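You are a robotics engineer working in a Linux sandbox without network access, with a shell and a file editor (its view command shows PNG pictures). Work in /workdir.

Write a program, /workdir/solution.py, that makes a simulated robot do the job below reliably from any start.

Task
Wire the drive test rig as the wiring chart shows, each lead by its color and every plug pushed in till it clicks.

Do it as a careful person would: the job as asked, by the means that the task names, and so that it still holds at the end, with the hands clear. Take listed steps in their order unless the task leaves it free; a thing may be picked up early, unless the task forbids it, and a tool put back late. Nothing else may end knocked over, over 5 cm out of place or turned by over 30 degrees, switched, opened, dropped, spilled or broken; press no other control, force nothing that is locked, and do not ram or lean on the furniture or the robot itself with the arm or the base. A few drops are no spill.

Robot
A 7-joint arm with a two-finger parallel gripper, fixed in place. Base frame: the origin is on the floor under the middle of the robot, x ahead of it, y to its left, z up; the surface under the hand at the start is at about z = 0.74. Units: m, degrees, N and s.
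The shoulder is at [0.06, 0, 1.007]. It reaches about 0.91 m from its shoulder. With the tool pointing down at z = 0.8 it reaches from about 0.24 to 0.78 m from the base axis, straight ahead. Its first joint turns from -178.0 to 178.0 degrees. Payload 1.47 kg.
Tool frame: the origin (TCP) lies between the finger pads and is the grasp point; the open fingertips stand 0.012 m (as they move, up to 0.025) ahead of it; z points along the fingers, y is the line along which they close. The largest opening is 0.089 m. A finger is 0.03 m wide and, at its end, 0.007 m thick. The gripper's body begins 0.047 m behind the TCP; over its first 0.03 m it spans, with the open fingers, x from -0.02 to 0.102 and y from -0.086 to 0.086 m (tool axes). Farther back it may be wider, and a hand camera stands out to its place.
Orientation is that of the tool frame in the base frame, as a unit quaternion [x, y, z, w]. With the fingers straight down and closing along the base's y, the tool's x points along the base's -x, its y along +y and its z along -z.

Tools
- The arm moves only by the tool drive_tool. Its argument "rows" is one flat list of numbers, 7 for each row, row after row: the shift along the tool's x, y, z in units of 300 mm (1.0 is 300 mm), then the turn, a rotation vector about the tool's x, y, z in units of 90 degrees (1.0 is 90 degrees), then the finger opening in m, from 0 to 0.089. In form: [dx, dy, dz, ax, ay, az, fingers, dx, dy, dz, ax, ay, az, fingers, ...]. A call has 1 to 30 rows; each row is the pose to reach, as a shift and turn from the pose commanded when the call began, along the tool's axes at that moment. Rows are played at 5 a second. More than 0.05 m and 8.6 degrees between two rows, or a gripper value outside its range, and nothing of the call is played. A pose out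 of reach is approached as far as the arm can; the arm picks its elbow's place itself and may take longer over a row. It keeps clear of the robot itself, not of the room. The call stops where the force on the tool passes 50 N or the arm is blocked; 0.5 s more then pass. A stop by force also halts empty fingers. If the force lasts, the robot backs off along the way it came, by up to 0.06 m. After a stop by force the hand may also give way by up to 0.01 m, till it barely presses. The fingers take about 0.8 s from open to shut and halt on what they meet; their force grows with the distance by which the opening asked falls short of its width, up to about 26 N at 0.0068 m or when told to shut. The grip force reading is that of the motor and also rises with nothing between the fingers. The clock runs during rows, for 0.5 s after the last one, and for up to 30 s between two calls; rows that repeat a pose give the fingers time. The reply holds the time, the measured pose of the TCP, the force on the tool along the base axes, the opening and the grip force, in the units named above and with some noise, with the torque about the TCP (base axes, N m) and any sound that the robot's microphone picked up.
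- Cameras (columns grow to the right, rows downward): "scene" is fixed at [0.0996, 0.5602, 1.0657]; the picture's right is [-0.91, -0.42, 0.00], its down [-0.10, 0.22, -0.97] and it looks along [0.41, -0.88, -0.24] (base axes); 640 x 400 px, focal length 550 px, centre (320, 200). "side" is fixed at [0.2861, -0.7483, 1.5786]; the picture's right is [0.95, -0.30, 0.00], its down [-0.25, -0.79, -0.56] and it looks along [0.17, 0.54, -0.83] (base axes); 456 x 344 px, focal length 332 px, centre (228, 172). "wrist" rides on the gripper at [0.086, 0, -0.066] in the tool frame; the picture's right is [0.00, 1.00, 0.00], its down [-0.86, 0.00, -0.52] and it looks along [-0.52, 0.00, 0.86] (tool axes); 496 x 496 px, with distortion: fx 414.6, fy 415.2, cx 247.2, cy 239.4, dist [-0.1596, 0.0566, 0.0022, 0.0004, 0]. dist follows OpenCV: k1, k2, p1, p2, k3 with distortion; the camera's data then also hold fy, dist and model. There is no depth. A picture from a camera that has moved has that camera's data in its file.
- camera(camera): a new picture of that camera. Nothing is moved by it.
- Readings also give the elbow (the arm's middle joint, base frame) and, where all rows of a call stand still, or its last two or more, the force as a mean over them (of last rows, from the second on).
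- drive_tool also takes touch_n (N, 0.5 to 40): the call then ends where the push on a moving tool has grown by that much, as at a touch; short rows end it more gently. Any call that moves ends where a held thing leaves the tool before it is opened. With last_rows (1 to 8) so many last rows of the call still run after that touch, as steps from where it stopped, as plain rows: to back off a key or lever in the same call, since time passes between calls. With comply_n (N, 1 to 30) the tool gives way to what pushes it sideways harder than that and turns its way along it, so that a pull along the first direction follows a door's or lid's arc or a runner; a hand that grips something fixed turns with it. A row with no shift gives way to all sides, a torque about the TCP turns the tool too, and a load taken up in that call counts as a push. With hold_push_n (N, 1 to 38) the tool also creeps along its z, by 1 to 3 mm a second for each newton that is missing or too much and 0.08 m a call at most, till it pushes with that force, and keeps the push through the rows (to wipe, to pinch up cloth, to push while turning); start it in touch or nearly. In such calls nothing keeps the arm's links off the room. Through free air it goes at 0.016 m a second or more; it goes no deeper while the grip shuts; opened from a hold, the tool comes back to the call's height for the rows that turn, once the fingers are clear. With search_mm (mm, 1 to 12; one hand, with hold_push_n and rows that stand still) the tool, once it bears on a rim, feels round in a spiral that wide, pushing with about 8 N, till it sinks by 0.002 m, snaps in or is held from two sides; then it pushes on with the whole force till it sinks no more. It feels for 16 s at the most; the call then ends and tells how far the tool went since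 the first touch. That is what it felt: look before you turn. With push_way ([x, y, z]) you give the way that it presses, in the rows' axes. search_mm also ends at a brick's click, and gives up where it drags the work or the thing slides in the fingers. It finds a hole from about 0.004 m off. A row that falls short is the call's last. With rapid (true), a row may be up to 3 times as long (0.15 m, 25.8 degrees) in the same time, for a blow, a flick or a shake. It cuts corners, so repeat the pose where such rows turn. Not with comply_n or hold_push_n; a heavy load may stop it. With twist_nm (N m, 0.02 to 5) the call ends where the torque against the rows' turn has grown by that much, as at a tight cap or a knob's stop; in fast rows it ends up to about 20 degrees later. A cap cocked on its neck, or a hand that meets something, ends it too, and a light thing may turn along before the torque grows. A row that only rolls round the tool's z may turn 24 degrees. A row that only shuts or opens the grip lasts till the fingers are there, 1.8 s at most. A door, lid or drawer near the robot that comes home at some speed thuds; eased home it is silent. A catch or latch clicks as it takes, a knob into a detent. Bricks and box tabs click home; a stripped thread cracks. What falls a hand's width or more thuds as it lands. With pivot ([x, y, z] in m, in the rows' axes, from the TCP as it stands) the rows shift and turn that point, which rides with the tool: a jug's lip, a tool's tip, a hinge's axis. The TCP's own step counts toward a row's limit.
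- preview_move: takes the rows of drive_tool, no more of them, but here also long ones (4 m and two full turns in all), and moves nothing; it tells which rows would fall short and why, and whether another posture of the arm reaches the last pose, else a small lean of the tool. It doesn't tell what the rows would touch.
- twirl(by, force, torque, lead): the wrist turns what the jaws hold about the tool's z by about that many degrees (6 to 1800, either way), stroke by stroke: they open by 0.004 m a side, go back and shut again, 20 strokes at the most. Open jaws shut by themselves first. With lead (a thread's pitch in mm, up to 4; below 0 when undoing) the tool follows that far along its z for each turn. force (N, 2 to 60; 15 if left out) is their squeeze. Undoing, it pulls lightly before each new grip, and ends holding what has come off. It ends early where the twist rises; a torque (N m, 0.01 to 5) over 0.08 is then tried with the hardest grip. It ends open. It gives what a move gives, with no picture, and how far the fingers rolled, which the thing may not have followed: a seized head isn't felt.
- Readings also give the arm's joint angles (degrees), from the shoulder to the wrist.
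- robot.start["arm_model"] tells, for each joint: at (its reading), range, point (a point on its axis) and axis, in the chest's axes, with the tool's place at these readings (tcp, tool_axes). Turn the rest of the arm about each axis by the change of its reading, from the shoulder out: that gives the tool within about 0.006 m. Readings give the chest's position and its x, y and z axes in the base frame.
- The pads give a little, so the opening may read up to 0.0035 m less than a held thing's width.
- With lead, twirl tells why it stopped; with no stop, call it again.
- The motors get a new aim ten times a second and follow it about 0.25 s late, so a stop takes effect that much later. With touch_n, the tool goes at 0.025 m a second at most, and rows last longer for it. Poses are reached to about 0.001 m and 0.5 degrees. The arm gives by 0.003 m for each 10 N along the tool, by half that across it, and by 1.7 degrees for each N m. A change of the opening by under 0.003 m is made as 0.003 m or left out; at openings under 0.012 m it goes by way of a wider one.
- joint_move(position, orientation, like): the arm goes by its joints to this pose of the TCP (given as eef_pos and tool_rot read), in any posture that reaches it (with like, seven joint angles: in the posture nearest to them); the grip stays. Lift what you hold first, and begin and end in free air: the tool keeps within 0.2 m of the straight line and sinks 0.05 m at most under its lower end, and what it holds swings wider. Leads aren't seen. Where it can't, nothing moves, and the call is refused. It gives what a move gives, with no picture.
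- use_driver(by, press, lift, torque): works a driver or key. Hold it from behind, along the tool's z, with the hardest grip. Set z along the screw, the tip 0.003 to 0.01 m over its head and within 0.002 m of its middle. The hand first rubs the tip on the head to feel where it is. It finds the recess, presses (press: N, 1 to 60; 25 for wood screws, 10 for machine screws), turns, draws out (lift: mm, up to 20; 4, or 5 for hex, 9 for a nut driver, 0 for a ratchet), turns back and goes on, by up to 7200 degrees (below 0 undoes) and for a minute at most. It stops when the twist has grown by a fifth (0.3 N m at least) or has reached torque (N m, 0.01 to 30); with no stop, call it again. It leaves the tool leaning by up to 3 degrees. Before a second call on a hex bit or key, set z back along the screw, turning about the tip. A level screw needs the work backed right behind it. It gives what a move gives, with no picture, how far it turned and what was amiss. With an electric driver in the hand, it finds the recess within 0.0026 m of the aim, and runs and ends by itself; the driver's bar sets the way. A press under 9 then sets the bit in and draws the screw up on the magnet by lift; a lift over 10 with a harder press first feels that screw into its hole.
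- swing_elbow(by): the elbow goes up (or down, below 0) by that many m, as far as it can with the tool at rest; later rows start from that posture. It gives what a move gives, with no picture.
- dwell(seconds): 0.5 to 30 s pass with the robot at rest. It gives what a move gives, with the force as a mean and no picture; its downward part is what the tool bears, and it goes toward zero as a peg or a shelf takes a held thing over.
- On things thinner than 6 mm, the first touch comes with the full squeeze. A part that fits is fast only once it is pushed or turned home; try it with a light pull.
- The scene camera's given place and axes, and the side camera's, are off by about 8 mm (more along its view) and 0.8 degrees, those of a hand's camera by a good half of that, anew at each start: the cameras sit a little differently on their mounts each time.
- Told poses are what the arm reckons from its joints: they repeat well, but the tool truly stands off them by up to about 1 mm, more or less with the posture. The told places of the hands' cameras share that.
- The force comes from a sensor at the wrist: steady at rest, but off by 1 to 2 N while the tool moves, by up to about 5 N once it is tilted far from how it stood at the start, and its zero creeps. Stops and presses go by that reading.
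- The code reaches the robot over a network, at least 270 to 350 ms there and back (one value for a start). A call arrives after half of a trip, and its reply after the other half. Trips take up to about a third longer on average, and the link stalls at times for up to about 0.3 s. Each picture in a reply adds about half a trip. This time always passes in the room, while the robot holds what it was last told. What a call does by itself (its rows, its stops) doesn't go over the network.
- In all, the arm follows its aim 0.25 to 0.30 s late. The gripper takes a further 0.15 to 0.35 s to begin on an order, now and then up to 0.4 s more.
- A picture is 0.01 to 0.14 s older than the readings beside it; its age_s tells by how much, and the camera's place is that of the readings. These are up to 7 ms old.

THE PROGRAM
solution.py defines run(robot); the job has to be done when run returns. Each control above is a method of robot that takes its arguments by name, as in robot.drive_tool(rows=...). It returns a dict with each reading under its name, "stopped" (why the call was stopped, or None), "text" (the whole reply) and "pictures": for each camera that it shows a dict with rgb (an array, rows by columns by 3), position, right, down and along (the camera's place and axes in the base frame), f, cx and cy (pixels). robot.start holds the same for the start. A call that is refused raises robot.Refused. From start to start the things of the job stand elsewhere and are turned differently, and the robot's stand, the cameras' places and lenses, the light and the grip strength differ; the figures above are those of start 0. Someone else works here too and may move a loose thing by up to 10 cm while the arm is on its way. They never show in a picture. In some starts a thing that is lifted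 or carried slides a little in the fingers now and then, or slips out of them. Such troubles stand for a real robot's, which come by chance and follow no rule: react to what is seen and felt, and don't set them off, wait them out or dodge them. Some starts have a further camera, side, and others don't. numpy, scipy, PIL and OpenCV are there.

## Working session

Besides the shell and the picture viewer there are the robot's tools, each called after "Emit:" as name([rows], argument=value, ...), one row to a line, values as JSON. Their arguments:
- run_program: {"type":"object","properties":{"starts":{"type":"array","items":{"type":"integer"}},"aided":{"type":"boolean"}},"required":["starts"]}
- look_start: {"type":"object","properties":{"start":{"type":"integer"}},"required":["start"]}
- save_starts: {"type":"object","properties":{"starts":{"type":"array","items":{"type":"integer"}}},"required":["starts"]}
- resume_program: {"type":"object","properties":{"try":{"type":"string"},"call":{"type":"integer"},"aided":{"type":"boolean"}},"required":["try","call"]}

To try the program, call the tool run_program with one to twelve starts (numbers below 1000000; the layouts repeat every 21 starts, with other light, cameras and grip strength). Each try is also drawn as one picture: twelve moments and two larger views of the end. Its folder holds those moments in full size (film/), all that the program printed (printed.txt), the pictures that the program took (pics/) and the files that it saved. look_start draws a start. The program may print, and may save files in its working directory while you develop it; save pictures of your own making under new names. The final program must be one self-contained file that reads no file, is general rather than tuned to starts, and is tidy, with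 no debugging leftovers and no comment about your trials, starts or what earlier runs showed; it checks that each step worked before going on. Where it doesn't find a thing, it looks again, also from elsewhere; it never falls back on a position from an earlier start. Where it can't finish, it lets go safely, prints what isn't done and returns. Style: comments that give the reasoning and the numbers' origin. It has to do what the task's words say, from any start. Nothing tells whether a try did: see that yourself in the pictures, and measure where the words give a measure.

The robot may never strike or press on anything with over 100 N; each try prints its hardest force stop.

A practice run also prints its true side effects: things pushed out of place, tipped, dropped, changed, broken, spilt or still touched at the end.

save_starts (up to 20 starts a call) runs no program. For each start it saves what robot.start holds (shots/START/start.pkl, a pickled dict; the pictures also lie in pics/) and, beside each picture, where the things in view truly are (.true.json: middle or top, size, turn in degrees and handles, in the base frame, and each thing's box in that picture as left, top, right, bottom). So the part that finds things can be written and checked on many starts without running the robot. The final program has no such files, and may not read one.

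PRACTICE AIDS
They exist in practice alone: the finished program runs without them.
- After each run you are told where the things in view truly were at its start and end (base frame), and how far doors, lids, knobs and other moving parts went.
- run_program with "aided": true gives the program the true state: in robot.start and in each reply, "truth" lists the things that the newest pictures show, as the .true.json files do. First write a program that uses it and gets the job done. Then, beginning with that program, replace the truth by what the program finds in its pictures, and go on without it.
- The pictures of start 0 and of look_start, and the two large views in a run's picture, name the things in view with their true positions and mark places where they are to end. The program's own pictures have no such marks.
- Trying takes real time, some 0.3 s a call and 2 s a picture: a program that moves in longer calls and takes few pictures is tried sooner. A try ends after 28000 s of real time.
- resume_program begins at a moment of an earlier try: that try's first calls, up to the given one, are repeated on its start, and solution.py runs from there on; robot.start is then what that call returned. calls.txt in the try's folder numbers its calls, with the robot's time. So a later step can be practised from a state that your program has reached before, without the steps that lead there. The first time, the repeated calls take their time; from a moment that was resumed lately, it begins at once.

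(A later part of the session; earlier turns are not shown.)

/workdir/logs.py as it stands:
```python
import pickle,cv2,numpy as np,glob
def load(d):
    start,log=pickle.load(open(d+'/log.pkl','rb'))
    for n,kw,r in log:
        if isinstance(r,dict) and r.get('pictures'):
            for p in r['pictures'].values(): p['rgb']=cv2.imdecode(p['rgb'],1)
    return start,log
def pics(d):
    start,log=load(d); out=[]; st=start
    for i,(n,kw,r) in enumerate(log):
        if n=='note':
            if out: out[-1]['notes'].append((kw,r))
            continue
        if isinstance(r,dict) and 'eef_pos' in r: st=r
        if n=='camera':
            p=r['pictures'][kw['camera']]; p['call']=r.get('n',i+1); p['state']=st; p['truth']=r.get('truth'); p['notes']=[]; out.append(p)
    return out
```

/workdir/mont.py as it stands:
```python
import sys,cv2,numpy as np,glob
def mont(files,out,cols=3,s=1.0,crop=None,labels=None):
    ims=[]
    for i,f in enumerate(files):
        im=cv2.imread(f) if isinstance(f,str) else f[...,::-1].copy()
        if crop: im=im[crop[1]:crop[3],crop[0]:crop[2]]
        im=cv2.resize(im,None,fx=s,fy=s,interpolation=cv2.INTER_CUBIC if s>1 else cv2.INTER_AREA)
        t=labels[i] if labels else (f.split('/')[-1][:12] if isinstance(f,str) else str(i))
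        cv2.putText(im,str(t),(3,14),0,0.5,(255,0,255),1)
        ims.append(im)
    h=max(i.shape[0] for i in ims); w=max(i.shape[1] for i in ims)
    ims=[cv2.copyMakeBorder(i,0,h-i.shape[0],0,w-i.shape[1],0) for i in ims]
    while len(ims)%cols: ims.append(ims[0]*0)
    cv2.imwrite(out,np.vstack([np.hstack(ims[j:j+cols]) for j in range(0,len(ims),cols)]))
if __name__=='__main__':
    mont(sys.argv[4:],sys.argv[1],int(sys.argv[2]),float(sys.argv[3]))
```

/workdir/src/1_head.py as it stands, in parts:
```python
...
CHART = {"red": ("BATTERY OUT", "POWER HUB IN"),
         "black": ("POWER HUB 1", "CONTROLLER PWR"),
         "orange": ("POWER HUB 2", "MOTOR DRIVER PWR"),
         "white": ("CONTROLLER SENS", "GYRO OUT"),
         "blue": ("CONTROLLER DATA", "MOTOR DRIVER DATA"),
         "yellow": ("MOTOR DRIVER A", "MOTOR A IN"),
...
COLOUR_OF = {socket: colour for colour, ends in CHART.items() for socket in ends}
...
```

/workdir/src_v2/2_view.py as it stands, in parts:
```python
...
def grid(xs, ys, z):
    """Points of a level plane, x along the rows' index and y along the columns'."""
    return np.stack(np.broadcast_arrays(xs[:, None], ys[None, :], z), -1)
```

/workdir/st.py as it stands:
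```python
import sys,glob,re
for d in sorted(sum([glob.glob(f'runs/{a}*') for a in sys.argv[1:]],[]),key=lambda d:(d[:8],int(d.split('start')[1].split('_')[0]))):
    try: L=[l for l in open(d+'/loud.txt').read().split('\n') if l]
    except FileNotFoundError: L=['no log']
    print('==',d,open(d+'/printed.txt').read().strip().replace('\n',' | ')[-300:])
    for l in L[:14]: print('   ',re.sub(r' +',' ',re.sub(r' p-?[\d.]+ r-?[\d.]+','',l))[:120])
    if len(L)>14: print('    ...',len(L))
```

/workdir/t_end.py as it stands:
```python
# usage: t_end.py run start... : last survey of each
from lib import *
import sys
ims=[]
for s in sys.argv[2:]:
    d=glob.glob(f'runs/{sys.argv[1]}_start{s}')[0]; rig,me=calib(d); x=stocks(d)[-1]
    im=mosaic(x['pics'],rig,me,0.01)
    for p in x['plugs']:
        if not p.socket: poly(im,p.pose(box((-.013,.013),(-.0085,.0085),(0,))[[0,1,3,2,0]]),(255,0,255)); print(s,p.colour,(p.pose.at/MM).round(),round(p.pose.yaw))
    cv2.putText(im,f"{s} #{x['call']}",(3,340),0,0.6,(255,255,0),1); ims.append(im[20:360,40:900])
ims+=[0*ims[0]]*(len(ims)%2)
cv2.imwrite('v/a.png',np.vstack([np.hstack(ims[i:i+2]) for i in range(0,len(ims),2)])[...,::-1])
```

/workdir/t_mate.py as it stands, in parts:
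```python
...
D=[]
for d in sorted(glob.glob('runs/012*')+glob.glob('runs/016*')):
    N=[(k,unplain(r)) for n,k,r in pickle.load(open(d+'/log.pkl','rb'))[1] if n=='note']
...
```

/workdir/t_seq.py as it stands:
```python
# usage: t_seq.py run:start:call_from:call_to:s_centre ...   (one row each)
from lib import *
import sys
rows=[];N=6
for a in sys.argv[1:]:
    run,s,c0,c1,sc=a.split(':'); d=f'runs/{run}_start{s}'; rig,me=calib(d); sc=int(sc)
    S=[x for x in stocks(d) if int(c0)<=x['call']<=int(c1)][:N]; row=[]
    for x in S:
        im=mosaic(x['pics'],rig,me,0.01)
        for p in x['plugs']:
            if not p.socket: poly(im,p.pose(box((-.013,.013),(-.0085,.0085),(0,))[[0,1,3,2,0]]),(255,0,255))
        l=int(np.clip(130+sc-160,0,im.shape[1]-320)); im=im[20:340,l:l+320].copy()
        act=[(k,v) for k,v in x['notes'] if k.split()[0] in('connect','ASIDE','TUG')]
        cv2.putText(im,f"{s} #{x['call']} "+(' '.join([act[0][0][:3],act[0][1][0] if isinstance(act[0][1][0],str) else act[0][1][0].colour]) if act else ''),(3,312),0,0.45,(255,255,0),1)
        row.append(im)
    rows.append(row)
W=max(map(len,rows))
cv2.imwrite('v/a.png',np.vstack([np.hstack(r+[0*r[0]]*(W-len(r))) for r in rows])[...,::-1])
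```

```bash
cd /workdir && grep -h -E "^(push|connect|BLOCKED)" runs/012_start1/log.txt | cut -c1-130 | head -120
```

```text
connect CONTROLLER SENS white<[-105.9 -323.5    6.5] y-10.0 p-0.0 r0.0>0.92
push -7.000 [ 7.94 -0.03 -0.24] [ 2.94  0.66 -1.64] None
push -4.500 [ 7.04 -0.13 -0.14] [ 5.67  0.12 -2.66] None
push -2.000 [ 5.54 -0.22 -0.04] [ 8.33  0.85 -3.69] None
push 0.500 [ 4.34 -0.32 -0.44] [12.49  1.05 -5.53] None
push 3.000 [ 0.14 -0.3  -0.34] [ 8.79  0.43 -3.51] snap
connect GYRO OUT white<[ -95.7 -382.9    6.5] y-50.0 p-0.0 r0.0>0.91
push -7.000 [8.29 0.05 0.39] [ 3.74  0.45 -1.22] None
push -4.500 [ 7.39 -0.15  0.19] [ 7.77  0.34 -2.98] None
push -2.000 [ 5.59 -0.15  0.19] [10.9   0.71 -4.12] None
push 0.500 [ 4.69 -0.04 -0.11] [14.68  0.67 -5.58] None
push 3.000 [ 0.79 -0.03  0.29] [ 9.42  0.44 -3.71] snap
connect MOTOR DRIVER DATA blue<[ -74.4 -473.3    6.5] y10.0 p0.0 r0.0>0.91
push -11.000 [11.27 -0.06  0.53] [0.95 0.18 0.88] None
push -8.500 [9.97 0.04 0.33] [3.16 0.14 0.99] None
push -6.000 [8.77 0.24 0.13] [ 5.73 -0.06 -0.37] None
push -3.500 [6.27 0.25 0.33] [ 5.48  0.21 -0.02] None
push -1.000 [5.17 0.26 0.43] [ 9.63  0.33 -2.21] None
push 1.500 [3.87 0.26 0.33] [13.7   0.1  -4.62] None
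push 4.000 [0.07 0.17 0.23] [11.18  0.24 -3.12] snap
connect CONTROLLER DATA blue<[ -53.7 -407.5    6.5] y10.0 p0.0 r0.0>0.92
push -11.000 [11.46  0.3  -0.46] [ 0.23 -0.28 -0.25] None
push -8.500 [9.66 0.1  0.44] [ 3.23  0.7  -0.7 ] None
push -6.000 [ 6.56 -0.09  0.24] [ 3.9   1.18 -0.97] None
push -3.500 [5.86 0.01 0.14] [ 6.26  1.53 -0.97] None
push -1.000 [ 5.06 -0.18  0.04] [10.63  2.71 -3.75] None
push 1.500 [ 4.16 -0.18  0.14] [14.69  2.94 -5.16] None
push 4.000 [-0.34 -0.17  0.24] [ 9.65  1.53 -2.86] snap
connect POWER HUB 2 orange<[-115.2 -187.5    6.5] y10.0 p0.0 r0.0>0.92
push -8.000 [8.74 0.02 0.54] [ 0.73 -0.63  0.69] None
push -5.500 [ 6.94 -0.07  0.34] [ 3.69 -0.99  1.09] None
push -3.000 [5.94 0.13 0.24] [ 6.15 -0.22 -0.06] None
push -0.500 [ 4.14 -0.07  0.34] [ 9.42  0.81 -1.58] None
push 2.000 [3.24 0.04 0.24] [13.61  2.31 -4.21] None
push 4.500 [-0.56 -0.05  0.24] [ 9.29  1.33 -2.69] snap
connect MOTOR DRIVER PWR orange<[ -96.  -246.7    6.5] y-20.0 p-0.0 r0.0>0.92
push -8.000 [8.88 0.1  0.22] [ 3.02  0.19 -1.51] None
push -5.500 [ 7.58 -0.1   0.12] [ 6.32 -0.27 -2.71] None
push -3.000 [ 6.08 -0.29  0.22] [ 8.8   0.33 -3.61] None
push -0.500 [ 5.08 -0.09  0.32] [13.01  0.23 -5.32] None
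push 2.000 [0.68 0.12 0.22] [ 8.5   0.12 -3.03] snap
connect CONTROLLER PWR black<[-105.6 -120.9    6.5] y-20.0 p-0.0 r0.0>0.89
push -8.000 [ 8.5   0.13 -0.01] [ 1.31  0.21 -0.56] None
push -5.500 [ 7.   -0.07  0.09] [ 4.98  0.68 -1.09] None
push -3.000 [ 5.5  -0.16  0.29] [ 7.57  0.9  -1.88] None
push -0.500 [ 4.5  -0.06 -0.11] [10.95  1.81 -3.22] None
push 2.000 [ 3.6   0.05 -0.11] [14.77  2.39 -4.5 ] None
push 4.500 [-0.3  -0.14 -0.01] [11.19  1.35 -3.49] snap
connect POWER HUB 1 black<[-75.  -83.1   6.5] y40.0 p0.0 r0.0>0.85
push -8.000 [8.13 0.2  0.28] [ 0.94  0.01 -0.64] None
push -5.500 [6.53 0.11 0.08] [ 3.49  1.04 -1.93] None
push -3.000 [ 5.43  0.31 -0.02] [ 5.89  1.36 -2.78] None
push -0.500 [ 5.03  0.21 -0.22] [11.2   3.84 -6.24] None
push 2.000 [ 3.13 -0.08  0.08] [12.45  4.88 -6.89] None
push 4.500 [-1.37  0.13  0.08] [ 9.89  3.6  -5.14] snap
connect BATTERY OUT red<[-46.8  16.8   6.5] y-20.0 p-0.0 r0.0>0.95
push -7.000 [ 7.3  -0.16 -0.08] [ 1.95 -0.95 -0.22] None
push -4.500 [6.3  0.05 0.12] [ 5.63  0.89 -1.06] None
push -2.000 [ 4.7   0.05 -0.18] [ 8.51  2.15 -2.38] None
push 0.500 [ 4.   -0.05 -0.18] [11.92  3.14 -3.13] None
push 3.000 [ 3.4  -0.14 -0.28] [15.08  5.45 -4.59] None
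push 5.500 [-1.1  -0.03 -0.08] [11.47  2.82 -2.96] snap
connect POWER HUB IN red<[-33.9 -44.2   6.5] y-10.0 p-0.0 r0.0>0.74
connect POWER HUB IN red<[-31.8 -44.9   6.5] y-10.0 p-0.0 r0.0>0.72
connect POWER HUB IN red<[-33.6 -44.4   6.5] y-10.0 p-0.0 r0.0>0.73
connect POWER HUB IN red<[-33.3 -44.6   6.5] y-10.0 p-0.0 r0.0>0.73
connect POWER HUB IN red<[-33.9 -44.2   6.5] y-10.0 p-0.0 r0.0>0.74
connect MOTOR A IN yellow<[ -78.  -590.1    6.5] y-10.0 p-0.0 r0.0>0.93
push -7.000 [8.86 0.37 0.33] [ 5.06  0.24 -1.71] None
push -4.500 [7.46 0.57 0.13] [ 7.87 -0.07 -3.2 ] None
push -2.000 [6.66 1.18 0.13] [10.97 -1.13 -4.79] None
push 0.500 [5.46 1.08 0.13] [14.8  -1.76 -6.33] None
push 3.000 [1.76 0.99 0.13] [10.29 -0.26 -4.18] snap
connect MOTOR DRIVER A yellow<[ -51.  -532.     6.5] y20.0 p0.0 r0.0>0.90
push -7.000 [ 7.86  0.39 -0.25] [ 3.51  0.6  -0.86] None
push -4.500 [ 6.46  0.59 -0.45] [ 6.83 -0.6  -3.07] None
push -2.000 [ 5.56  0.4  -0.05] [ 8.84 -0.9  -4.16] None
push 0.500 [ 4.66  0.3  -0.35] [12.27 -1.34 -5.34] None
push 3.000 [-0.04  0.41 -0.35] [ 9.25 -0.62 -4.28] snap
connect MOTOR DRIVER B green<[ -63.  -687.6    6.5] y20.0 p0.0 r0.0>0.86
push -7.000 [ 8.43 -0.13  0.41] [2.21 0.38 0.77] None
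push -4.500 [ 7.03 -0.02  0.31] [ 4.98 -0.22 -0.57] None
push -2.000 [5.73 0.28 0.31] [ 8.14 -0.51 -1.8 ] None
push 0.500 [4.63 0.38 0.61] [12.19 -0.73 -3.44] None
push 3.000 [0.23 0.4  0.71] [ 8.73 -0.64 -1.4 ] snap
connect MOTOR B IN green<[ -44.4 -718.7    6.5] y-40.0 p-0.0 r0.0>0.85
connect MOTOR B IN green<[ -44.4 -718.8    6.5] y-40.0 p-0.0 r0.0>0.85
connect MOTOR B IN green<[ -44.4 -718.6    6.5] y-40.0 p-0.0 r0.0>0.85
connect MOTOR B IN green<[ -44.4 -718.7    6.5] y-40.0 p-0.0 r0.0>0.85
connect MOTOR B IN green<[ -44.4 -719.     6.5] y-40.0 p-0.0 r0.0>0.86
```

```bash
cd /workdir && grep -h -E "^(push|BLOCKED)" runs/016_start*/log.txt | cut -c1-150 | head -80; python3 st.py 016
```

```text
push False [-4.81 -0.25  2.31] <[-18.3  -0.2  69. ] y-0.5 p8.8 r-0.2> [0.007, -0.000, 0.003]
BLOCKED BATTERY OUT 4 [-4.81 -0.25  2.31] 0.017
push False [-4.29 -0.4  -0.46] <[-21.3  -0.4  65.9] y-0.1 p0.5 r-0.0> [0.004, -0.000, 0.000]
BLOCKED BATTERY OUT 7 [-4.29 -0.4  -0.46] 0.017
push True [ 0.47 -0.33  1.33] <[ -16.1 -291.4   63.7] y0.0 p4.9 r0.4> [0.009, -0.000, 0.001]
push True [-0.54 -0.33  1.85] <[ -16.5 -353.2   65.2] y0.0 p6.9 r1.0> [0.010, -0.000, 0.002]
push True [-0.26 -0.34  0.69] <[ -16.3 -112.2   65. ] y0.4 p5.4 r-0.6> [0.009, -0.000, 0.002]
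push True [-0.01 -0.49  0.86] <[ -16.  -211.2   64.6] y0.8 p4.4 r-0.8> [0.009, 0.000, 0.002]
push True [-0.19 -0.3   0.66] <[-16.6  -0.1  64.1] y0.1 p3.6 r-0.6> [0.008, 0.000, 0.001]
push True [-1.21 -0.02  1.31] <[-17.1 -72.1  68. ] y0.3 p6.7 r0.2> [0.010, 0.000, 0.002]
push True [ 0.59 -0.29  0.85] <[ -16.  -152.5   63.5] y-0.0 p2.9 r0.9> [0.008, -0.000, 0.001]
push False [-2.59 -0.2  -0.02] <[ -19.7 -454.5   63.5] y0.3 p2.9 r0.7> [0.006, -0.000, 0.001]
BLOCKED MOTOR DRIVER DATA 4 [-2.59 -0.2  -0.02] 0.017
push True [ 0.9  -0.32  0.29] <[ -15.7 -454.7   63.9] y0.0 p4.2 r0.9> [0.011, -0.000, 0.001]
push True [ 0.71 -0.26  0.02] <[ -15.9 -251.4   63.2] y-0.2 p3.3 r0.7> [0.009, -0.000, 0.001]
push False [-4.37  0.2   0.99] <[ -21.6 -598.9   63.3] y-0.9 p1.4 r0.4> [0.003, 0.001, 0.001]
BLOCKED MOTOR A IN 4 [-4.37  0.2   0.99] 0.017
push False [-8.6  13.88 -5.74] <[ -26.2 -585.4   56.5] y0.2 p0.5 r0.8> [0.000, 0.006, 0.001]
BLOCKED MOTOR A IN 7 [-8.6  13.88 -5.74] 0.017
push True [ 1.   -0.19  0.96] <[ -15.8 -599.4   63.8] y-0.6 p5.0 r0.5> [0.009, 0.001, 0.001]
push True [ 0.75 -0.21  0.1 ] <[ -15.9 -494.7   63.8] y0.1 p4.2 r1.4> [0.009, 0.000, 0.001]
push True [ 0.29 -0.23  0.3 ] <[ -16.2 -352.6   63.2] y-0.0 p3.6 r-0.3> [0.008, 0.000, 0.001]
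push True [ 0.72 -0.    0.22] <[ -16.  -290.9   63.7] y-0.0 p3.9 r-0.3> [0.009, 0.000, 0.001]
push True [ 0.83 -0.13 -0.62] <[ -16.  -454.1   63.2] y-0.0 p3.4 r0.1> [0.010, -0.000, 0.000]
push False [-3.57  0.27  4.13] <[ -17.6 -250.7   68. ] y0.2 p10.2 r-0.1> [0.009, 0.000, 0.004]
BLOCKED CONTROLLER DATA 4 [-3.57  0.27  4.13] 0.017
push False [-1.25  0.26  0.64] <[ -16.6 -250.7   64.4] y-0.0 p6.7 r-0.1> [0.006, 0.000, 0.000]
BLOCKED CONTROLLER DATA 7 [-1.25  0.26  0.64] 0.017
push False [-2.04  0.15  0.67] <[ -17.  -250.8   64.2] y-0.0 p8.3 r0.0> [0.008, 0.000, 0.001]
BLOCKED CONTROLLER DATA 4 [-2.04  0.15  0.67] 0.017
push False [ 1.9   0.13 -1.18] <[ -15.4 -250.7   62. ] y-0.0 p1.8 r-0.3> [0.006, 0.000, 0.000]
BLOCKED CONTROLLER DATA 7 [ 1.9   0.13 -1.18] 0.017
push False [-2.65  0.38  0.84] <[ -21.1 -250.6   66.9] y-0.0 p-0.5 r-0.1> [0.009, 0.000, 0.001]
BLOCKED CONTROLLER DATA 4 [-2.65  0.38  0.84] 0.017
push True [ 3.8   0.2  -0.82] <[ -16.6 -250.5   64.7] y-0.1 p-5.3 r-0.8> [0.011, 0.000, 0.001]
push True [0.69 0.17 0.68] <[ -16.  -151.6   63.3] y0.1 p3.8 r-0.5> [0.009, 0.000, 0.001]
push True [0.79 0.1  0.12] <[ -16.1 -413.6   63.2] y0.0 p4.0 r-0.8> [0.009, 0.001, 0.001]
push True [ 0.88 -0.44  0.11] <[ -15.9 -112.4   64.3] y1.5 p3.8 r-0.5> [0.008, -0.001, 0.001]
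push False [-16.47   0.09   0.7 ] <[ -34.7 -209.5   68.1] y0.0 p1.0 r-3.1> [0.004, 0.001, 0.001]
BLOCKED CONTROLLER PWR 4 [-16.47   0.09   0.7 ] 0.017
push False [-13.67   0.32   5.39] <[ -32.3 -209.2   72.7] y0.2 p0.1 r-3.3> [0.002, 0.002, 0.005]
BLOCKED CONTROLLER PWR 7 [-13.67   0.32   5.39] 0.017
push False [-3.71  0.29  3.14] <[ -23.9 -210.2   69. ] y-0.4 p-2.1 r-1.3> [0.006, 0.001, 0.004]
BLOCKED CONTROLLER PWR 4 [-3.71  0.29  3.14] 0.017
push False [-3.33  0.17  0.85] <[ -25.5 -210.7   66. ] y-0.0 p-7.0 r-0.5> [0.004, 0.000, 0.001]
BLOCKED CONTROLLER PWR 7 [-3.33  0.17  0.85] 0.017
push False [-2.85  0.46 -0.33] <[ -19.8 -210.9   62.2] y-1.0 p3.5 r1.5> [0.004, -0.001, 0.000]
BLOCKED CONTROLLER PWR 4 [-2.85  0.46 -0.33] 0.017
push True [ 1.95 -0.03 -1.1 ] <[ -15.6 -210.7   61.3] y-0.1 p1.7 r-0.7> [0.008, 0.000, 0.000]
push False [-0.5   0.14  1.05] <[-16.6 -71.7  65.4] y-0.1 p6.8 r-0.4> [0.009, -0.000, 0.002]
BLOCKED POWER HUB IN 4 [-0.5   0.14  1.05] 0.017
push True [0.95 0.1  0.03] <[-16.2 -71.3  64.2] y0.3 p4.0 r-1.6> [0.009, 0.000, 0.001]
push True [ 0.53 -0.26  0.28] <[-16.4  -0.1  63.8] y0.1 p3.1 r-0.3> [0.009, -0.001, 0.001]
push True [ 0.95 -0.39  0.42] <[ -15.7 -599.7   63.2] y-0.1 p4.2 r0.7> [0.009, -0.001, 0.000]
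push True [ 0.64  0.26 -0.02] <[ -15.9 -493.8   63.5] y-0.1 p3.1 r0.1> [0.008, 0.001, 0.001]
push True [ 0.76  0.06 -0.84] <[ -16.  -534.2   62.8] y0.0 p3.4 r0.8> [0.009, -0.000, 0.000]
push True [ 0.43 -0.53  0.71] <[ -16.  -672.2   63.3] y-0.0 p4.2 r1.8> [0.008, -0.000, 0.001]
push True [ 0.39 -0.12  0.54] <[ -16.7 -352.5   62.7] y0.1 p4.4 r-0.3> [0.009, -0.000, 0.001]
push True [ 0.31 -0.03  0.44] <[ -16.2 -291.1   63.9] y-0.2 p3.8 r0.5> [0.008, -0.000, 0.001]
push True [ 0.74  0.01 -0.56] <[ -16.4 -454.    63.3] y0.2 p3.1 r-0.2> [0.010, 0.000, 0.000]
push True [0.54 0.09 0.32] <[ -15.7 -250.6   63.9] y0.1 p2.4 r-0.7> [0.009, 0.000, 0.001]
push True [0.87 0.28 0.01] <[ -16.6 -493.7   62.1] y-0.0 p4.1 r-0.3> [0.009, -0.000, 0.000]
push True [ 0.97 -0.62  0.19] <[ -16.2 -599.8   63.2] y0.1 p4.0 r0.2> [0.009, -0.001, 0.000]
push True [ 0.57  0.42 -0.24] <[ -16.5 -151.2   62.1] y0.0 p3.0 r-1.1> [0.008, 0.001, 0.001]
push True [0.16 0.15 0.86] <[ -16.  -413.5   63.9] y0.3 p3.6 r-0.7> [0.009, 0.000, 0.001]
push True [-0.71  0.2  -0.21] <[ -16.6 -210.5   63.8] y0.1 p4.1 r-0.7> [0.009, 0.000, 0.001]
push True [ 1.31  0.39 -0.35] <[ -15.6 -111.5   63.6] y0.2 p1.7 r-0.6> [0.007, -0.000, 0.001]
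push False [-4.63 -0.42  5.14] <[-30.5  -1.   71.5] y0.8 p-19.5 r0.8> [0.005, -0.001, 0.005]
BLOCKED BATTERY OUT 4 [-4.63 -0.42  5.14] 0.017
push False [-6.13 -0.01  2.11] <[-32.2   1.7  68.3] y-0.6 p-19.9 r-4.0> [-0.000, 0.003, -0.004]
BLOCKED BATTERY OUT 7 [-6.13 -0.01  2.11] 0.017
push True [-1.64 -0.3   1.03] <[-24.9  -0.4  68.5] y1.6 p-14.6 r-0.5> [0.010, -0.001, 0.002]
push True [0.16 0.6  0.41] <[-17.8 -71.1  67.8] y0.1 p-0.7 r-0.6> [0.012, 0.000, 0.002]
push True [-0.12 -0.44  0.39] <[ -16.3 -671.6   63.8] y0.1 p3.9 r0.3> [0.008, -0.000, 0.001]
push True [ 2.49 -0.35  0.38] <[ -14.8 -534.2   67.2] y0.0 p-0.5 r-0.7> [0.012, -0.000, 0.002]
push True [ 0.08 -0.25  0.54] <[ -16.2 -152.4   63.8] y0.2 p3.7 r0.4> [0.008, -0.000, 0.001]
push True [-0.03 -0.24  1.33] <[ -16.1 -413.5   63.9] y0.8 p3.6 r-2.2> [0.009, 0.000, 0.001]
push True [ 0.53 -0.24  0.38] <[ -15.8 -210.9   64.2] y0.3 p3.6 r-1.0> [0.008, 0.000, 0.001]
push True [ 1.32 -0.55  1.35] <[ -15.5 -112.1   64.3] y-0.0 p2.9 r-1.3> [0.010, 0.000, 0.001]
push True [ 1.82 -0.72  0.32] <[-15.3 -72.4  63.5] y0.0 p1.8 r-0.6> [0.008, -0.000, 0.001]
== runs/016_start0 not seated: {'MOTOR DRIVER PWR', 'MOTOR DRIVER B', 'MOTOR B IN'} | wall 1310 cpu 254 calls 908
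    #57 BLOCKED BATTERY OUT 4 [-4.81 -0.25 2.31] 0.017
    #60 BLOCKED BATTERY OUT 7 [-4.29 -0.4 -0.46] 0.017
    #61 TROUBLE the plug did not go in
    #130 TUG orange<[ -42.3 -245.1 6.5] y60.0>0.92 <[ -93.7 -324.9 26.3] y58.0> 1.507 [0. 0. 0.] [-45. -15. 0.]
    #236 TROUBLE the fingers shut to 3.3 mm, not on the plug's sides
    #278 TUG orange<[ -69.6 -223.6 6.5] y60.0>0.85 <[-108.6 -282.8 26.3] y54.0> 1.539 [-9.71 7.05 8. ] [-45. 15. 0.]
    #322 MISSING False [orange]
    #337 MISSING True [orange]
    #348 BLOCKED MOTOR DRIVER DATA 4 [-2.59 -0.2 -0.02] 0.017
    #365 MISSING False [orange]
    #380 MISSING True [orange]
    #405 MISSING False [orange]
    #420 MISSING True [orange]
    #431 BLOCKED MOTOR A IN 4 [-4.37 0.2 0.99] 0.017
    ... 58
== runs/016_start5 not seated: set() | wall 736 cpu 105 calls 468
    #306 BLOCKED BATTERY OUT 4 [-4.63 -0.42 5.14] 0.017
    #309 BLOCKED BATTERY OUT 7 [-6.13 -0.01 2.11] 0.017
    #310 TROUBLE the plug did not go in
    #404 TUG green<[ -40.8 -621.4 6.5] y10.0>0.87 <[ -75.4 -626.6 26.3] y9.0> 0.397 [0. 0. 0.] [-45. -15. 0.]
    #424 TUG green<[ -68.4 -608.2 6.5] y30.0>0.73 <[ -98.3 -626.4 26.3] y34.0> 0.397 [0. 0. 0.] [-45. -15. 0.]
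== runs/016_start9 not seated: set() | wall 742 cpu 100 calls 462
    #274 TUG blue<[ -88.5 -379.5 6.5] y30.0>0.69 <[-127.6 -405.5 26.3] y38.0> 0.538 [0. 0. 0.] [-45. -45. 0.]
    #344 TUG yellow<[ -75.9 -577.7 6.5] y-40.0>0.83 <[-102.7 -555.2 26.3] y-40.0> 0.397 [0. 0. 0.] [-45. 15. 0.]
    #418 TUG green<[ -66. -596.1 6.5] y30.0>0.72 <[-117.5 -624.9 26.3] y30.0> 0.598 [0. 0. 0.] [-45. -45. 0.]
== runs/016_start12 not seated: set() | wall 1042 cpu 128 calls 574
    #122 TUG blue<[ -22.5 -426.6 6.5] y-40.0>0.80 <[ -58.5 -396.4 26.3] y-40.0> 0.557 [0. 0. 0.] [-45. 15. 0.]
    #152 BLOCKED CONTROLLER DATA 4 [-3.57 0.27 4.13] 0.017
    #155 BLOCKED CONTROLLER DATA 7 [-1.25 0.26 0.64] 0.017
    #156 TROUBLE the plug did not go in
    #183 BLOCKED CONTROLLER DATA 4 [-2.04 0.15 0.67] 0.017
    #186 BLOCKED CONTROLLER DATA 7 [ 1.9 0.13 -1.18] 0.017
    #187 TROUBLE the plug did not go in
    #214 BLOCKED CONTROLLER DATA 4 [-2.65 0.38 0.84] 0.017
    #319 BLOCKED CONTROLLER PWR 4 [-16.47 0.09 0.7 ] 0.017
    #322 BLOCKED CONTROLLER PWR 7 [-13.67 0.32 5.39] 0.017
    #323 TROUBLE the plug did not go in
    #342 GONE black<[ -29.4 -205.6 6.5] y-180.0>0.51
    #342 TROUBLE the plug was no longer where it had been seen
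    #369 BLOCKED CONTROLLER PWR 4 [-3.71 0.29 3.14] 0.017
    ... 18
```

```bash
cd /workdir && for f in runs/01[2345]_start*/log.txt; do grep -h -E "^(push|connect|BLOCKED)" $f | cut -c1-110 | grep -B7 BLOCKED | head -40 | sed "s|^|${f:5:11} |"; done | head -120
```

```text
012_start4/ push 0.500 [ 4.48 -0.59 -0.18] [12.87  3.97 -3.85] None
012_start4/ push 3.000 [ 3.63 -0.73 -0.08] [16.44  4.53 -5.03] None
012_start4/ push 5.500 [-0.47 -0.74 -0.08] [13.9   4.35 -4.46] snap
012_start4/ connect BATTERY OUT red<[-70.5  43.9   6.5] y40.0 p0.0 r0.0>0.94
012_start4/ push -7.000 [ 9.11 -0.21  0.82] [ 3.74  1.71 -0.19] None
012_start4/ push -4.500 [ 9.18 -1.27  1.12] [ 8.33  2.97 -1.16] None
012_start4/ push -2.000 [ 8.97 -1.34  1.02] [12.88  3.7  -2.97] None
012_start4/ BLOCKED BATTERY OUT 0 0
012_start5/ push -0.500 [ 5.24 -0.45  0.57] [10.45  3.31 -1.92] None
012_start5/ push 2.000 [ 4.24 -0.25  0.37] [14.05  4.79 -3.27] None
012_start5/ push 4.500 [ 0.04 -0.47  0.47] [11.92  4.6  -2.19] snap
012_start5/ connect BATTERY OUT red<[-108.9    4.3    6.5] y-10.0 p-0.0 r0.0>0.91
012_start5/ push -7.000 [ 9.25 -0.29  0.53] [4.22 0.46 0.63] None
012_start5/ push -4.500 [ 9.15 -0.49  0.43] [ 8.6   3.96 -1.44] None
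012_start5/ push -2.000 [ 8.95 -0.49  0.43] [13.12  6.71 -2.71] None
012_start5/ BLOCKED BATTERY OUT 0 0
012_start5/ push -7.000 [11.05 -1.38  0.53] [ 6.79  2.12 -0.83] None
012_start5/ push -4.500 [10.65 -2.08  1.03] [ 9.81  2.76 -1.58] None
012_start5/ push -2.000 [10.65 -2.58  0.73] [13.48  3.51 -2.54] None
012_start5/ BLOCKED BATTERY OUT 0 2.500
012_start5/ push -7.000 [10.45 -0.69  0.13] [ 4.97  1.21 -0.98] None
012_start5/ push -4.500 [10.45 -1.49  0.53] [10.45  3.96 -2.76] None
012_start5/ push -2.000 [10.45 -1.59  0.43] [13.88  5.51 -3.82] None
012_start5/ BLOCKED BATTERY OUT 0 -2.500
012_start5/ push -7.000 [10.55 -0.58  0.53] [ 5.11  1.83 -0.27] None
012_start5/ push -4.500 [10.55 -1.58  0.53] [ 9.77  3.18 -1.17] None
012_start5/ push -2.000 [10.45 -2.09  0.63] [12.42  3.72 -1.95] None
012_start5/ BLOCKED BATTERY OUT 0 5
012_start5/ push -7.000 [10.55 -0.78  0.53] [ 4.75  1.59 -0.4 ] None
012_start5/ push -4.500 [10.45 -1.29  0.93] [ 7.75  2.1  -1.23] None
012_start5/ push -2.000 [10.35 -1.49  0.93] [12.72  4.47 -2.46] None
012_start5/ BLOCKED BATTERY OUT 0 -5
012_start5/ push -7.000 [10.56 -1.38  0.43] [ 5.59  0.76 -0.94] None
012_start5/ push -4.500 [10.46 -1.89  0.63] [ 9.3   1.99 -2.03] None
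012_start5/ push -2.000 [10.46 -2.09  0.63] [13.09  3.63 -2.19] None
012_start5/ BLOCKED BATTERY OUT 2 0
012_start5/ --
012_start5/ push 0.500 [ 6.65 -2.29 -0.37] [11.08  2.95 -4.12] None
012_start5/ push 3.000 [ 5.75 -2.4  -0.57] [14.09  4.55 -4.65] None
012_start5/ push 5.500 [ 1.45 -2.21 -0.27] [12.4   4.27 -4.08] snap
012_start5/ connect POWER HUB IN red<[-65.4 -78.7   6.5] y-30.0 p-0.0 r0.0>0.89
012_start5/ push -7.000 [ 8.81 -0.53  0.55] [ 3.22  1.03 -0.32] None
012_start5/ push -4.500 [ 8.61 -0.53  0.45] [ 7.59  2.46 -1.42] None
012_start5/ push -2.000 [ 8.31 -0.53  0.05] [13.29  6.59 -4.08] None
012_start5/ BLOCKED POWER HUB IN 0 0
012_start9/ push 2.000 [ 4.41 -1.13  3.28] [10.26 -0.18  1.67] None
012_start9/ push 4.500 [ 3.91 -1.03  3.08] [14.    1.8   0.06] None
012_start9/ push 7.000 [-0.09 -1.15  3.08] [10.82  0.57  1.31] snap
012_start9/ connect POWER HUB IN red<[-88.2 -18.5   6.5] y-10.0 p-0.0 r0.0>0.93
012_start9/ push -7.000 [10.69 -0.72  0.41] [ 6.2   1.4  -1.02] None
012_start9/ push -4.500 [10.49 -0.82  0.31] [10.56  2.62 -1.81] None
012_start9/ push -2.000 [10.39 -1.02  0.21] [13.96  3.14 -2.61] None
012_start9/ BLOCKED POWER HUB IN 0 0
012_start9/ push -7.000 [10.3  -1.12  0.01] [ 6.63  1.65 -1.81] None
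012_start9/ push -4.500 [10.2  -1.12 -0.09] [ 9.71  0.8  -1.58] None
012_start9/ push -2.000 [10.   -1.33 -0.09] [15.3   3.71 -4.7 ] None
012_start9/ BLOCKED POWER HUB IN 0 2.500
012_start9/ push -7.000 [10.99 -0.72  0.11] [ 7.23  1.37 -2.41] None
012_start9/ push -4.500 [10.89 -0.82  0.01] [11.2   3.15 -2.73] None
012_start9/ push -2.000 [10.7  -1.92  0.61] [15.52  3.07 -3.8 ] None
012_start9/ BLOCKED POWER HUB IN 0 -2.500
012_start9/ push -7.000 [ 8.89 -0.93 -0.39] [ 4.08  0.51 -1.19] None
012_start9/ push -4.500 [ 8.49 -1.03 -0.39] [ 6.69  1.31 -2.3 ] None
012_start9/ push -2.000 [ 7.9  -1.13 -0.49] [ 9.87  1.71 -3.17] None
012_start9/ push 0.500 [ 7.4  -1.34 -0.59] [16.71  4.51 -5.3 ] None
012_start9/ BLOCKED POWER HUB IN 0 5
012_start9/ push -7.000 [11.1  -1.12  0.11] [ 6.69  0.9  -2.1 ] None
012_start9/ push -4.500 [10.8  -1.62  0.31] [11.04  2.34 -2.66] None
012_start9/ push -2.000 [10.7  -1.72  0.21] [15.35  3.54 -3.2 ] None
012_start9/ BLOCKED POWER HUB IN 0 -5
012_start9/ push -7.000 [10.6  -0.62  0.11] [ 7.33  3.34 -2.84] None
012_start9/ push -4.500 [10.5  -0.52  0.11] [11.83  4.2  -4.14] None
012_start9/ push -2.000 [10.4  -0.62  0.01] [16.36  6.69 -5.77] None
012_start9/ BLOCKED POWER HUB IN 2 0
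012_start9/ push -7.000 [10.79 -0.92  0.61] [ 6.71  1.08 -0.4 ] None
012_start9/ push -4.500 [10.29 -1.62  0.51] [11.21  2.66 -1.61] None
012_start9/ push -2.000 [10.19 -1.72  0.41] [14.87  3.77 -3.09] None
012_start9/ BLOCKED POWER HUB IN -2 0
012_start9/ --
012_start9/ push 3.000 [ 5.16 -1.36  0.26] [16.38  4.81 -4.27] None
012_start9/ push 5.500 [ 1.16 -1.07  0.56] [14.25  4.08 -3.75] snap
012_start9/ connect BATTERY OUT red<[-70.2  28.1   6.5] y40.0 p0.0 r0.0>0.91
012_start9/ push -7.000 [ 9.52 -0.41  0.32] [4.87 1.01 0.58] None
012_start9/ push -4.500 [ 9.02 -0.51  0.12] [ 8.54  3.04 -0.81] None
012_start9/ push -2.000 [ 7.82 -0.31  0.22] [10.63  3.57 -0.99] None
```

```bash
cd /workdir && cat > t_push.py <<'E'
from lib import *
import matplotlib; matplotlib.use('Agg'); import matplotlib.pyplot as plt
fig,ax=plt.subplots(2,4,figsize=(16,8)); ax=dict(zip(CHART,ax.ravel()))
for d in glob.glob('runs/012*'):
    cur=[];col=None
    for n,k,r in load(d)[1]:
        if n!='note': continue
        if k=='connect': col=COLOUR_OF[r[0]]; cur=[]
        if k=='push':
            cur.append((-r[1][0],r[2][0]))
            if r[3] and 'snap' in str(r[3]): a=np.array(cur); ax[col].plot(*a.T,'g.-',lw=.5); cur=[]
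        if k=='BLOCKED' and cur: a=np.array(cur); ax[col].plot(*a.T,'r.-',lw=.5); cur=[]
for c in ax: ax[c].set_title(c); ax[c].grid()
plt.tight_layout(); plt.savefig('v/a.png',dpi=80)
E
python3 t_push.py
```

```text
Traceback (most recent call last):
  File "/workdir/t_push.py", line 2, in <module>
    import matplotlib; matplotlib.use('Agg'); import matplotlib.pyplot as plt
    ^^^^^^^^^^^^^^^^^
ModuleNotFoundError: No module named 'matplotlib'
```

```bash
cd /workdir && cp -r src src_v3 && cat runs/016_start0/loud.txt | grep -v MISSING | cut -c1-170; python3 t_end.py 016 0
```

```text
#57 BLOCKED BATTERY OUT 4 [-4.81 -0.25  2.31] 0.017
#60 BLOCKED BATTERY OUT 7 [-4.29 -0.4  -0.46] 0.017
#61 TROUBLE the plug did not go in
#130 TUG orange<[ -42.3 -245.1    6.5] y60.0 p0.0 r0.0>0.92 <[ -93.7 -324.9   26.3] y58.0 p0.0 r0.0> 1.507 [0. 0. 0.] [-45. -15.   0.]
#236 TROUBLE the fingers shut to 3.3 mm, not on the plug's sides
#278 TUG orange<[ -69.6 -223.6    6.5] y60.0 p0.0 r0.0>0.85 <[-108.6 -282.8   26.3] y54.0 p0.0 r0.0> 1.539 [-9.71  7.05  8.  ] [-45.  15.   0.]
#348 BLOCKED MOTOR DRIVER DATA 4 [-2.59 -0.2  -0.02] 0.017
#431 BLOCKED MOTOR A IN 4 [-4.37  0.2   0.99] 0.017
#434 BLOCKED MOTOR A IN 7 [-8.6  13.88 -5.74] 0.017
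#435 TROUBLE the plug did not go in
#466 ASIDE green<[-175.8 -602.2    6.5] y30.0 p0.0 r0.0>0.81 <[ -95.  -632.2    6.5] y11.3 p0.0 r0.0>
#584 TUG green<[ -88.5 -636.6    6.5] y10.0 p0.0 r0.0>0.69 <[-175.9 -681.5   28.9] y34.0 p-12.0 r0.0> 1.609 [24.87 16.78  0.  ] [-45. -60.   0.]
#618 TROUBLE there was no room to pinch the cable
#647 TROUBLE there was no room to pinch the cable
#676 TROUBLE there was no room to pinch the cable
#705 TROUBLE there was no room to pinch the cable
#734 TROUBLE there was no room to pinch the cable
#763 TROUBLE there was no room to pinch the cable
#792 TROUBLE there was no room to pinch the cable
#821 TROUBLE there was no room to pinch the cable
#850 TROUBLE there was no room to pinch the cable
#879 TROUBLE there was no room to pinch the cable
0 green [-140. -684.    6.] 20
0 green [-159. -684.    6.] 40
```

View /workdir/v/a.png

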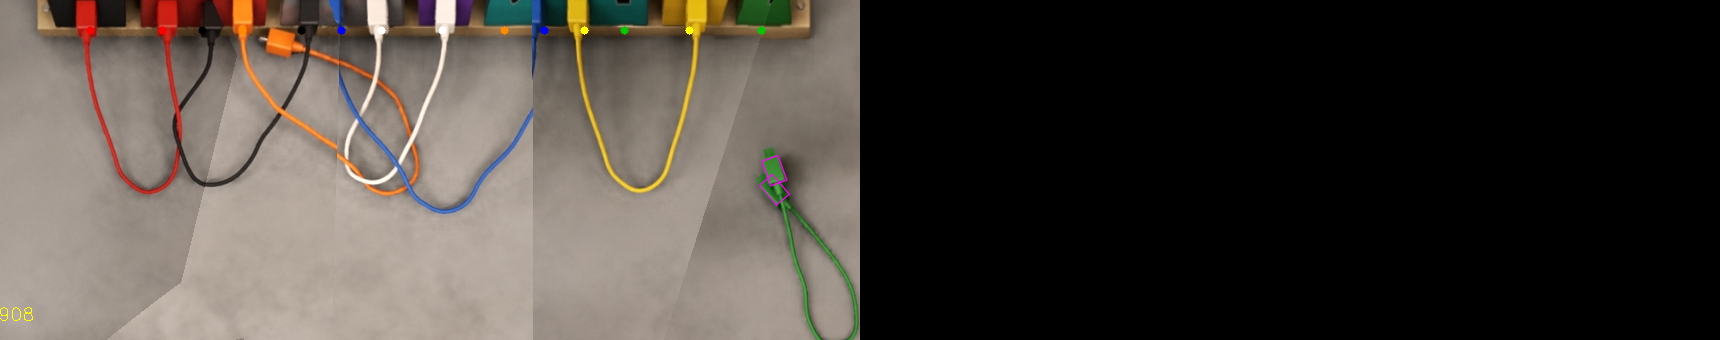

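```bash
cd /workdir && python3 t_seq.py 016:0:0:135:230 016:0:136:340:230 016:0:440:640:600; grep -E "^(order|costs|pair|connect)" runs/016_start0/log.txt | head -40 | cut -c1-200
```

```text
costs {red<bla: 1.200, bla<red: 2.200, bla<ora: 0.900, ora<bla: 1.000, ora<whi: 3.600, whi<ora: 1.000, blu<ora: 1.400, yel<blu: 0.400, yel<gre: 1.400, gre<yel: 5.500}
order [red, black, white, orange, blue, yellow, green]
pair [0.98 2.4 ]
connect BATTERY OUT red<[-182.7  -71.4    6.5] y-0.0 p0.0 r0.0>0.93
costs {red<bla: 4.900, bla<red: 3.000, bla<ora: 1.100, ora<bla: 0.900, ora<whi: 2.800, whi<ora: 1.000, blu<ora: 1.400, blu<whi: 0.200, yel<blu: 0.400, yel<gre: 1.600, gre<yel: 5.200}
order [white, orange, black, red, blue, yellow, green]
pair [0.61 0.66]
connect CONTROLLER SENS white<[-100.2 -313.6    6.5] y-20.0 p-0.0 r0.0>0.90
costs {red<bla: 5.000, bla<red: 3.000, bla<ora: 1.500, ora<bla: 1.000, ora<whi: 2.200, whi<ora: 0.300, blu<ora: 1.400, yel<blu: 0.500, yel<gre: 1.100, gre<yel: 5.600}
order [white, orange, black, red, blue, yellow, green]
connect GYRO OUT white<[ -69.  -398.5    6.5] y-40.0 p-0.0 r0.0>0.83
costs {red<bla: 5.100, bla<red: 3.000, bla<ora: 1.600, ora<bla: 1.000, blu<ora: 1.400, yel<blu: 0.400, yel<gre: 1.700, gre<yel: 5.400}
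order [orange, black, red, blue, yellow, green]
pair [5.12 3.2 ]
connect MOTOR DRIVER PWR orange<[ -42.3 -245.1    6.5] y60.0 p0.0 r0.0>0.92
costs {red<bla: 5.100, bla<red: 3.000, bla<ora: 0.700, ora<bla: 1.000, blu<ora: 2.700, yel<blu: 0.500, yel<gre: 1.500, gre<yel: 5.600}
order [black, red, orange, blue, yellow, green]
pair [0.45 0.62]
connect POWER HUB 1 black<[ -62.1 -102.7    6.5] y-30.0 p-0.0 r0.0>0.87
costs {red<bla: 3.600, bla<red: 2.300, bla<ora: 1.000, ora<bla: 1.400, blu<ora: 2.000, yel<blu: 0.300, yel<gre: 1.100, gre<yel: 5.400}
order [black, red, orange, blue, yellow, green]
connect CONTROLLER PWR black<[ -68.7 -164.7    6.5] y-30.0 p-0.0 r0.0>0.88
costs {blu<ora: 2.000, yel<blu: 0.300, yel<gre: 1.100, gre<yel: 3.200}
order [red, orange, blue, yellow, green]
pair [0.45 1.35]
connect BATTERY OUT red<[-62.1   1.    6.5] y-10.0 p-0.0 r0.0>0.93
costs {blu<ora: 1.700, yel<blu: 0.400, yel<gre: 1.100, gre<yel: 5.500}
order [red, orange, blue, yellow, green]
connect POWER HUB IN red<[-148.2 -141.8    6.5] y-60.0 p-0.0 r0.0>0.89
costs {ora<red: 0.300, blu<ora: 1.700, yel<blu: 0.400, yel<gre: 1.300, gre<yel: 5.000}
order [red, orange, blue, yellow, green]
connect POWER HUB IN red<[-133.5 -166.2    6.5] y-80.0 p-0.0 r0.0>0.91
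costs {blu<ora: 2.100, yel<blu: 0.300, yel<gre: 1.100, gre<yel: 5.700}
order [orange, blue, yellow, green]
pair [2.9  3.17]
connect POWER HUB 2 orange<[ -69.6 -223.6    6.5] y60.0 p0.0 r0.0>0.85
costs {blu<ora: 1.400, yel<blu: 0.400, yel<gre: 1.100, gre<yel: 5.400}
order [orange, blue, yellow, green]
pair [0.94 1.1 ]
connect POWER HUB 2 orange<[-120.  -213.6    6.5] y70.0 p0.0 r0.0>0.92
```

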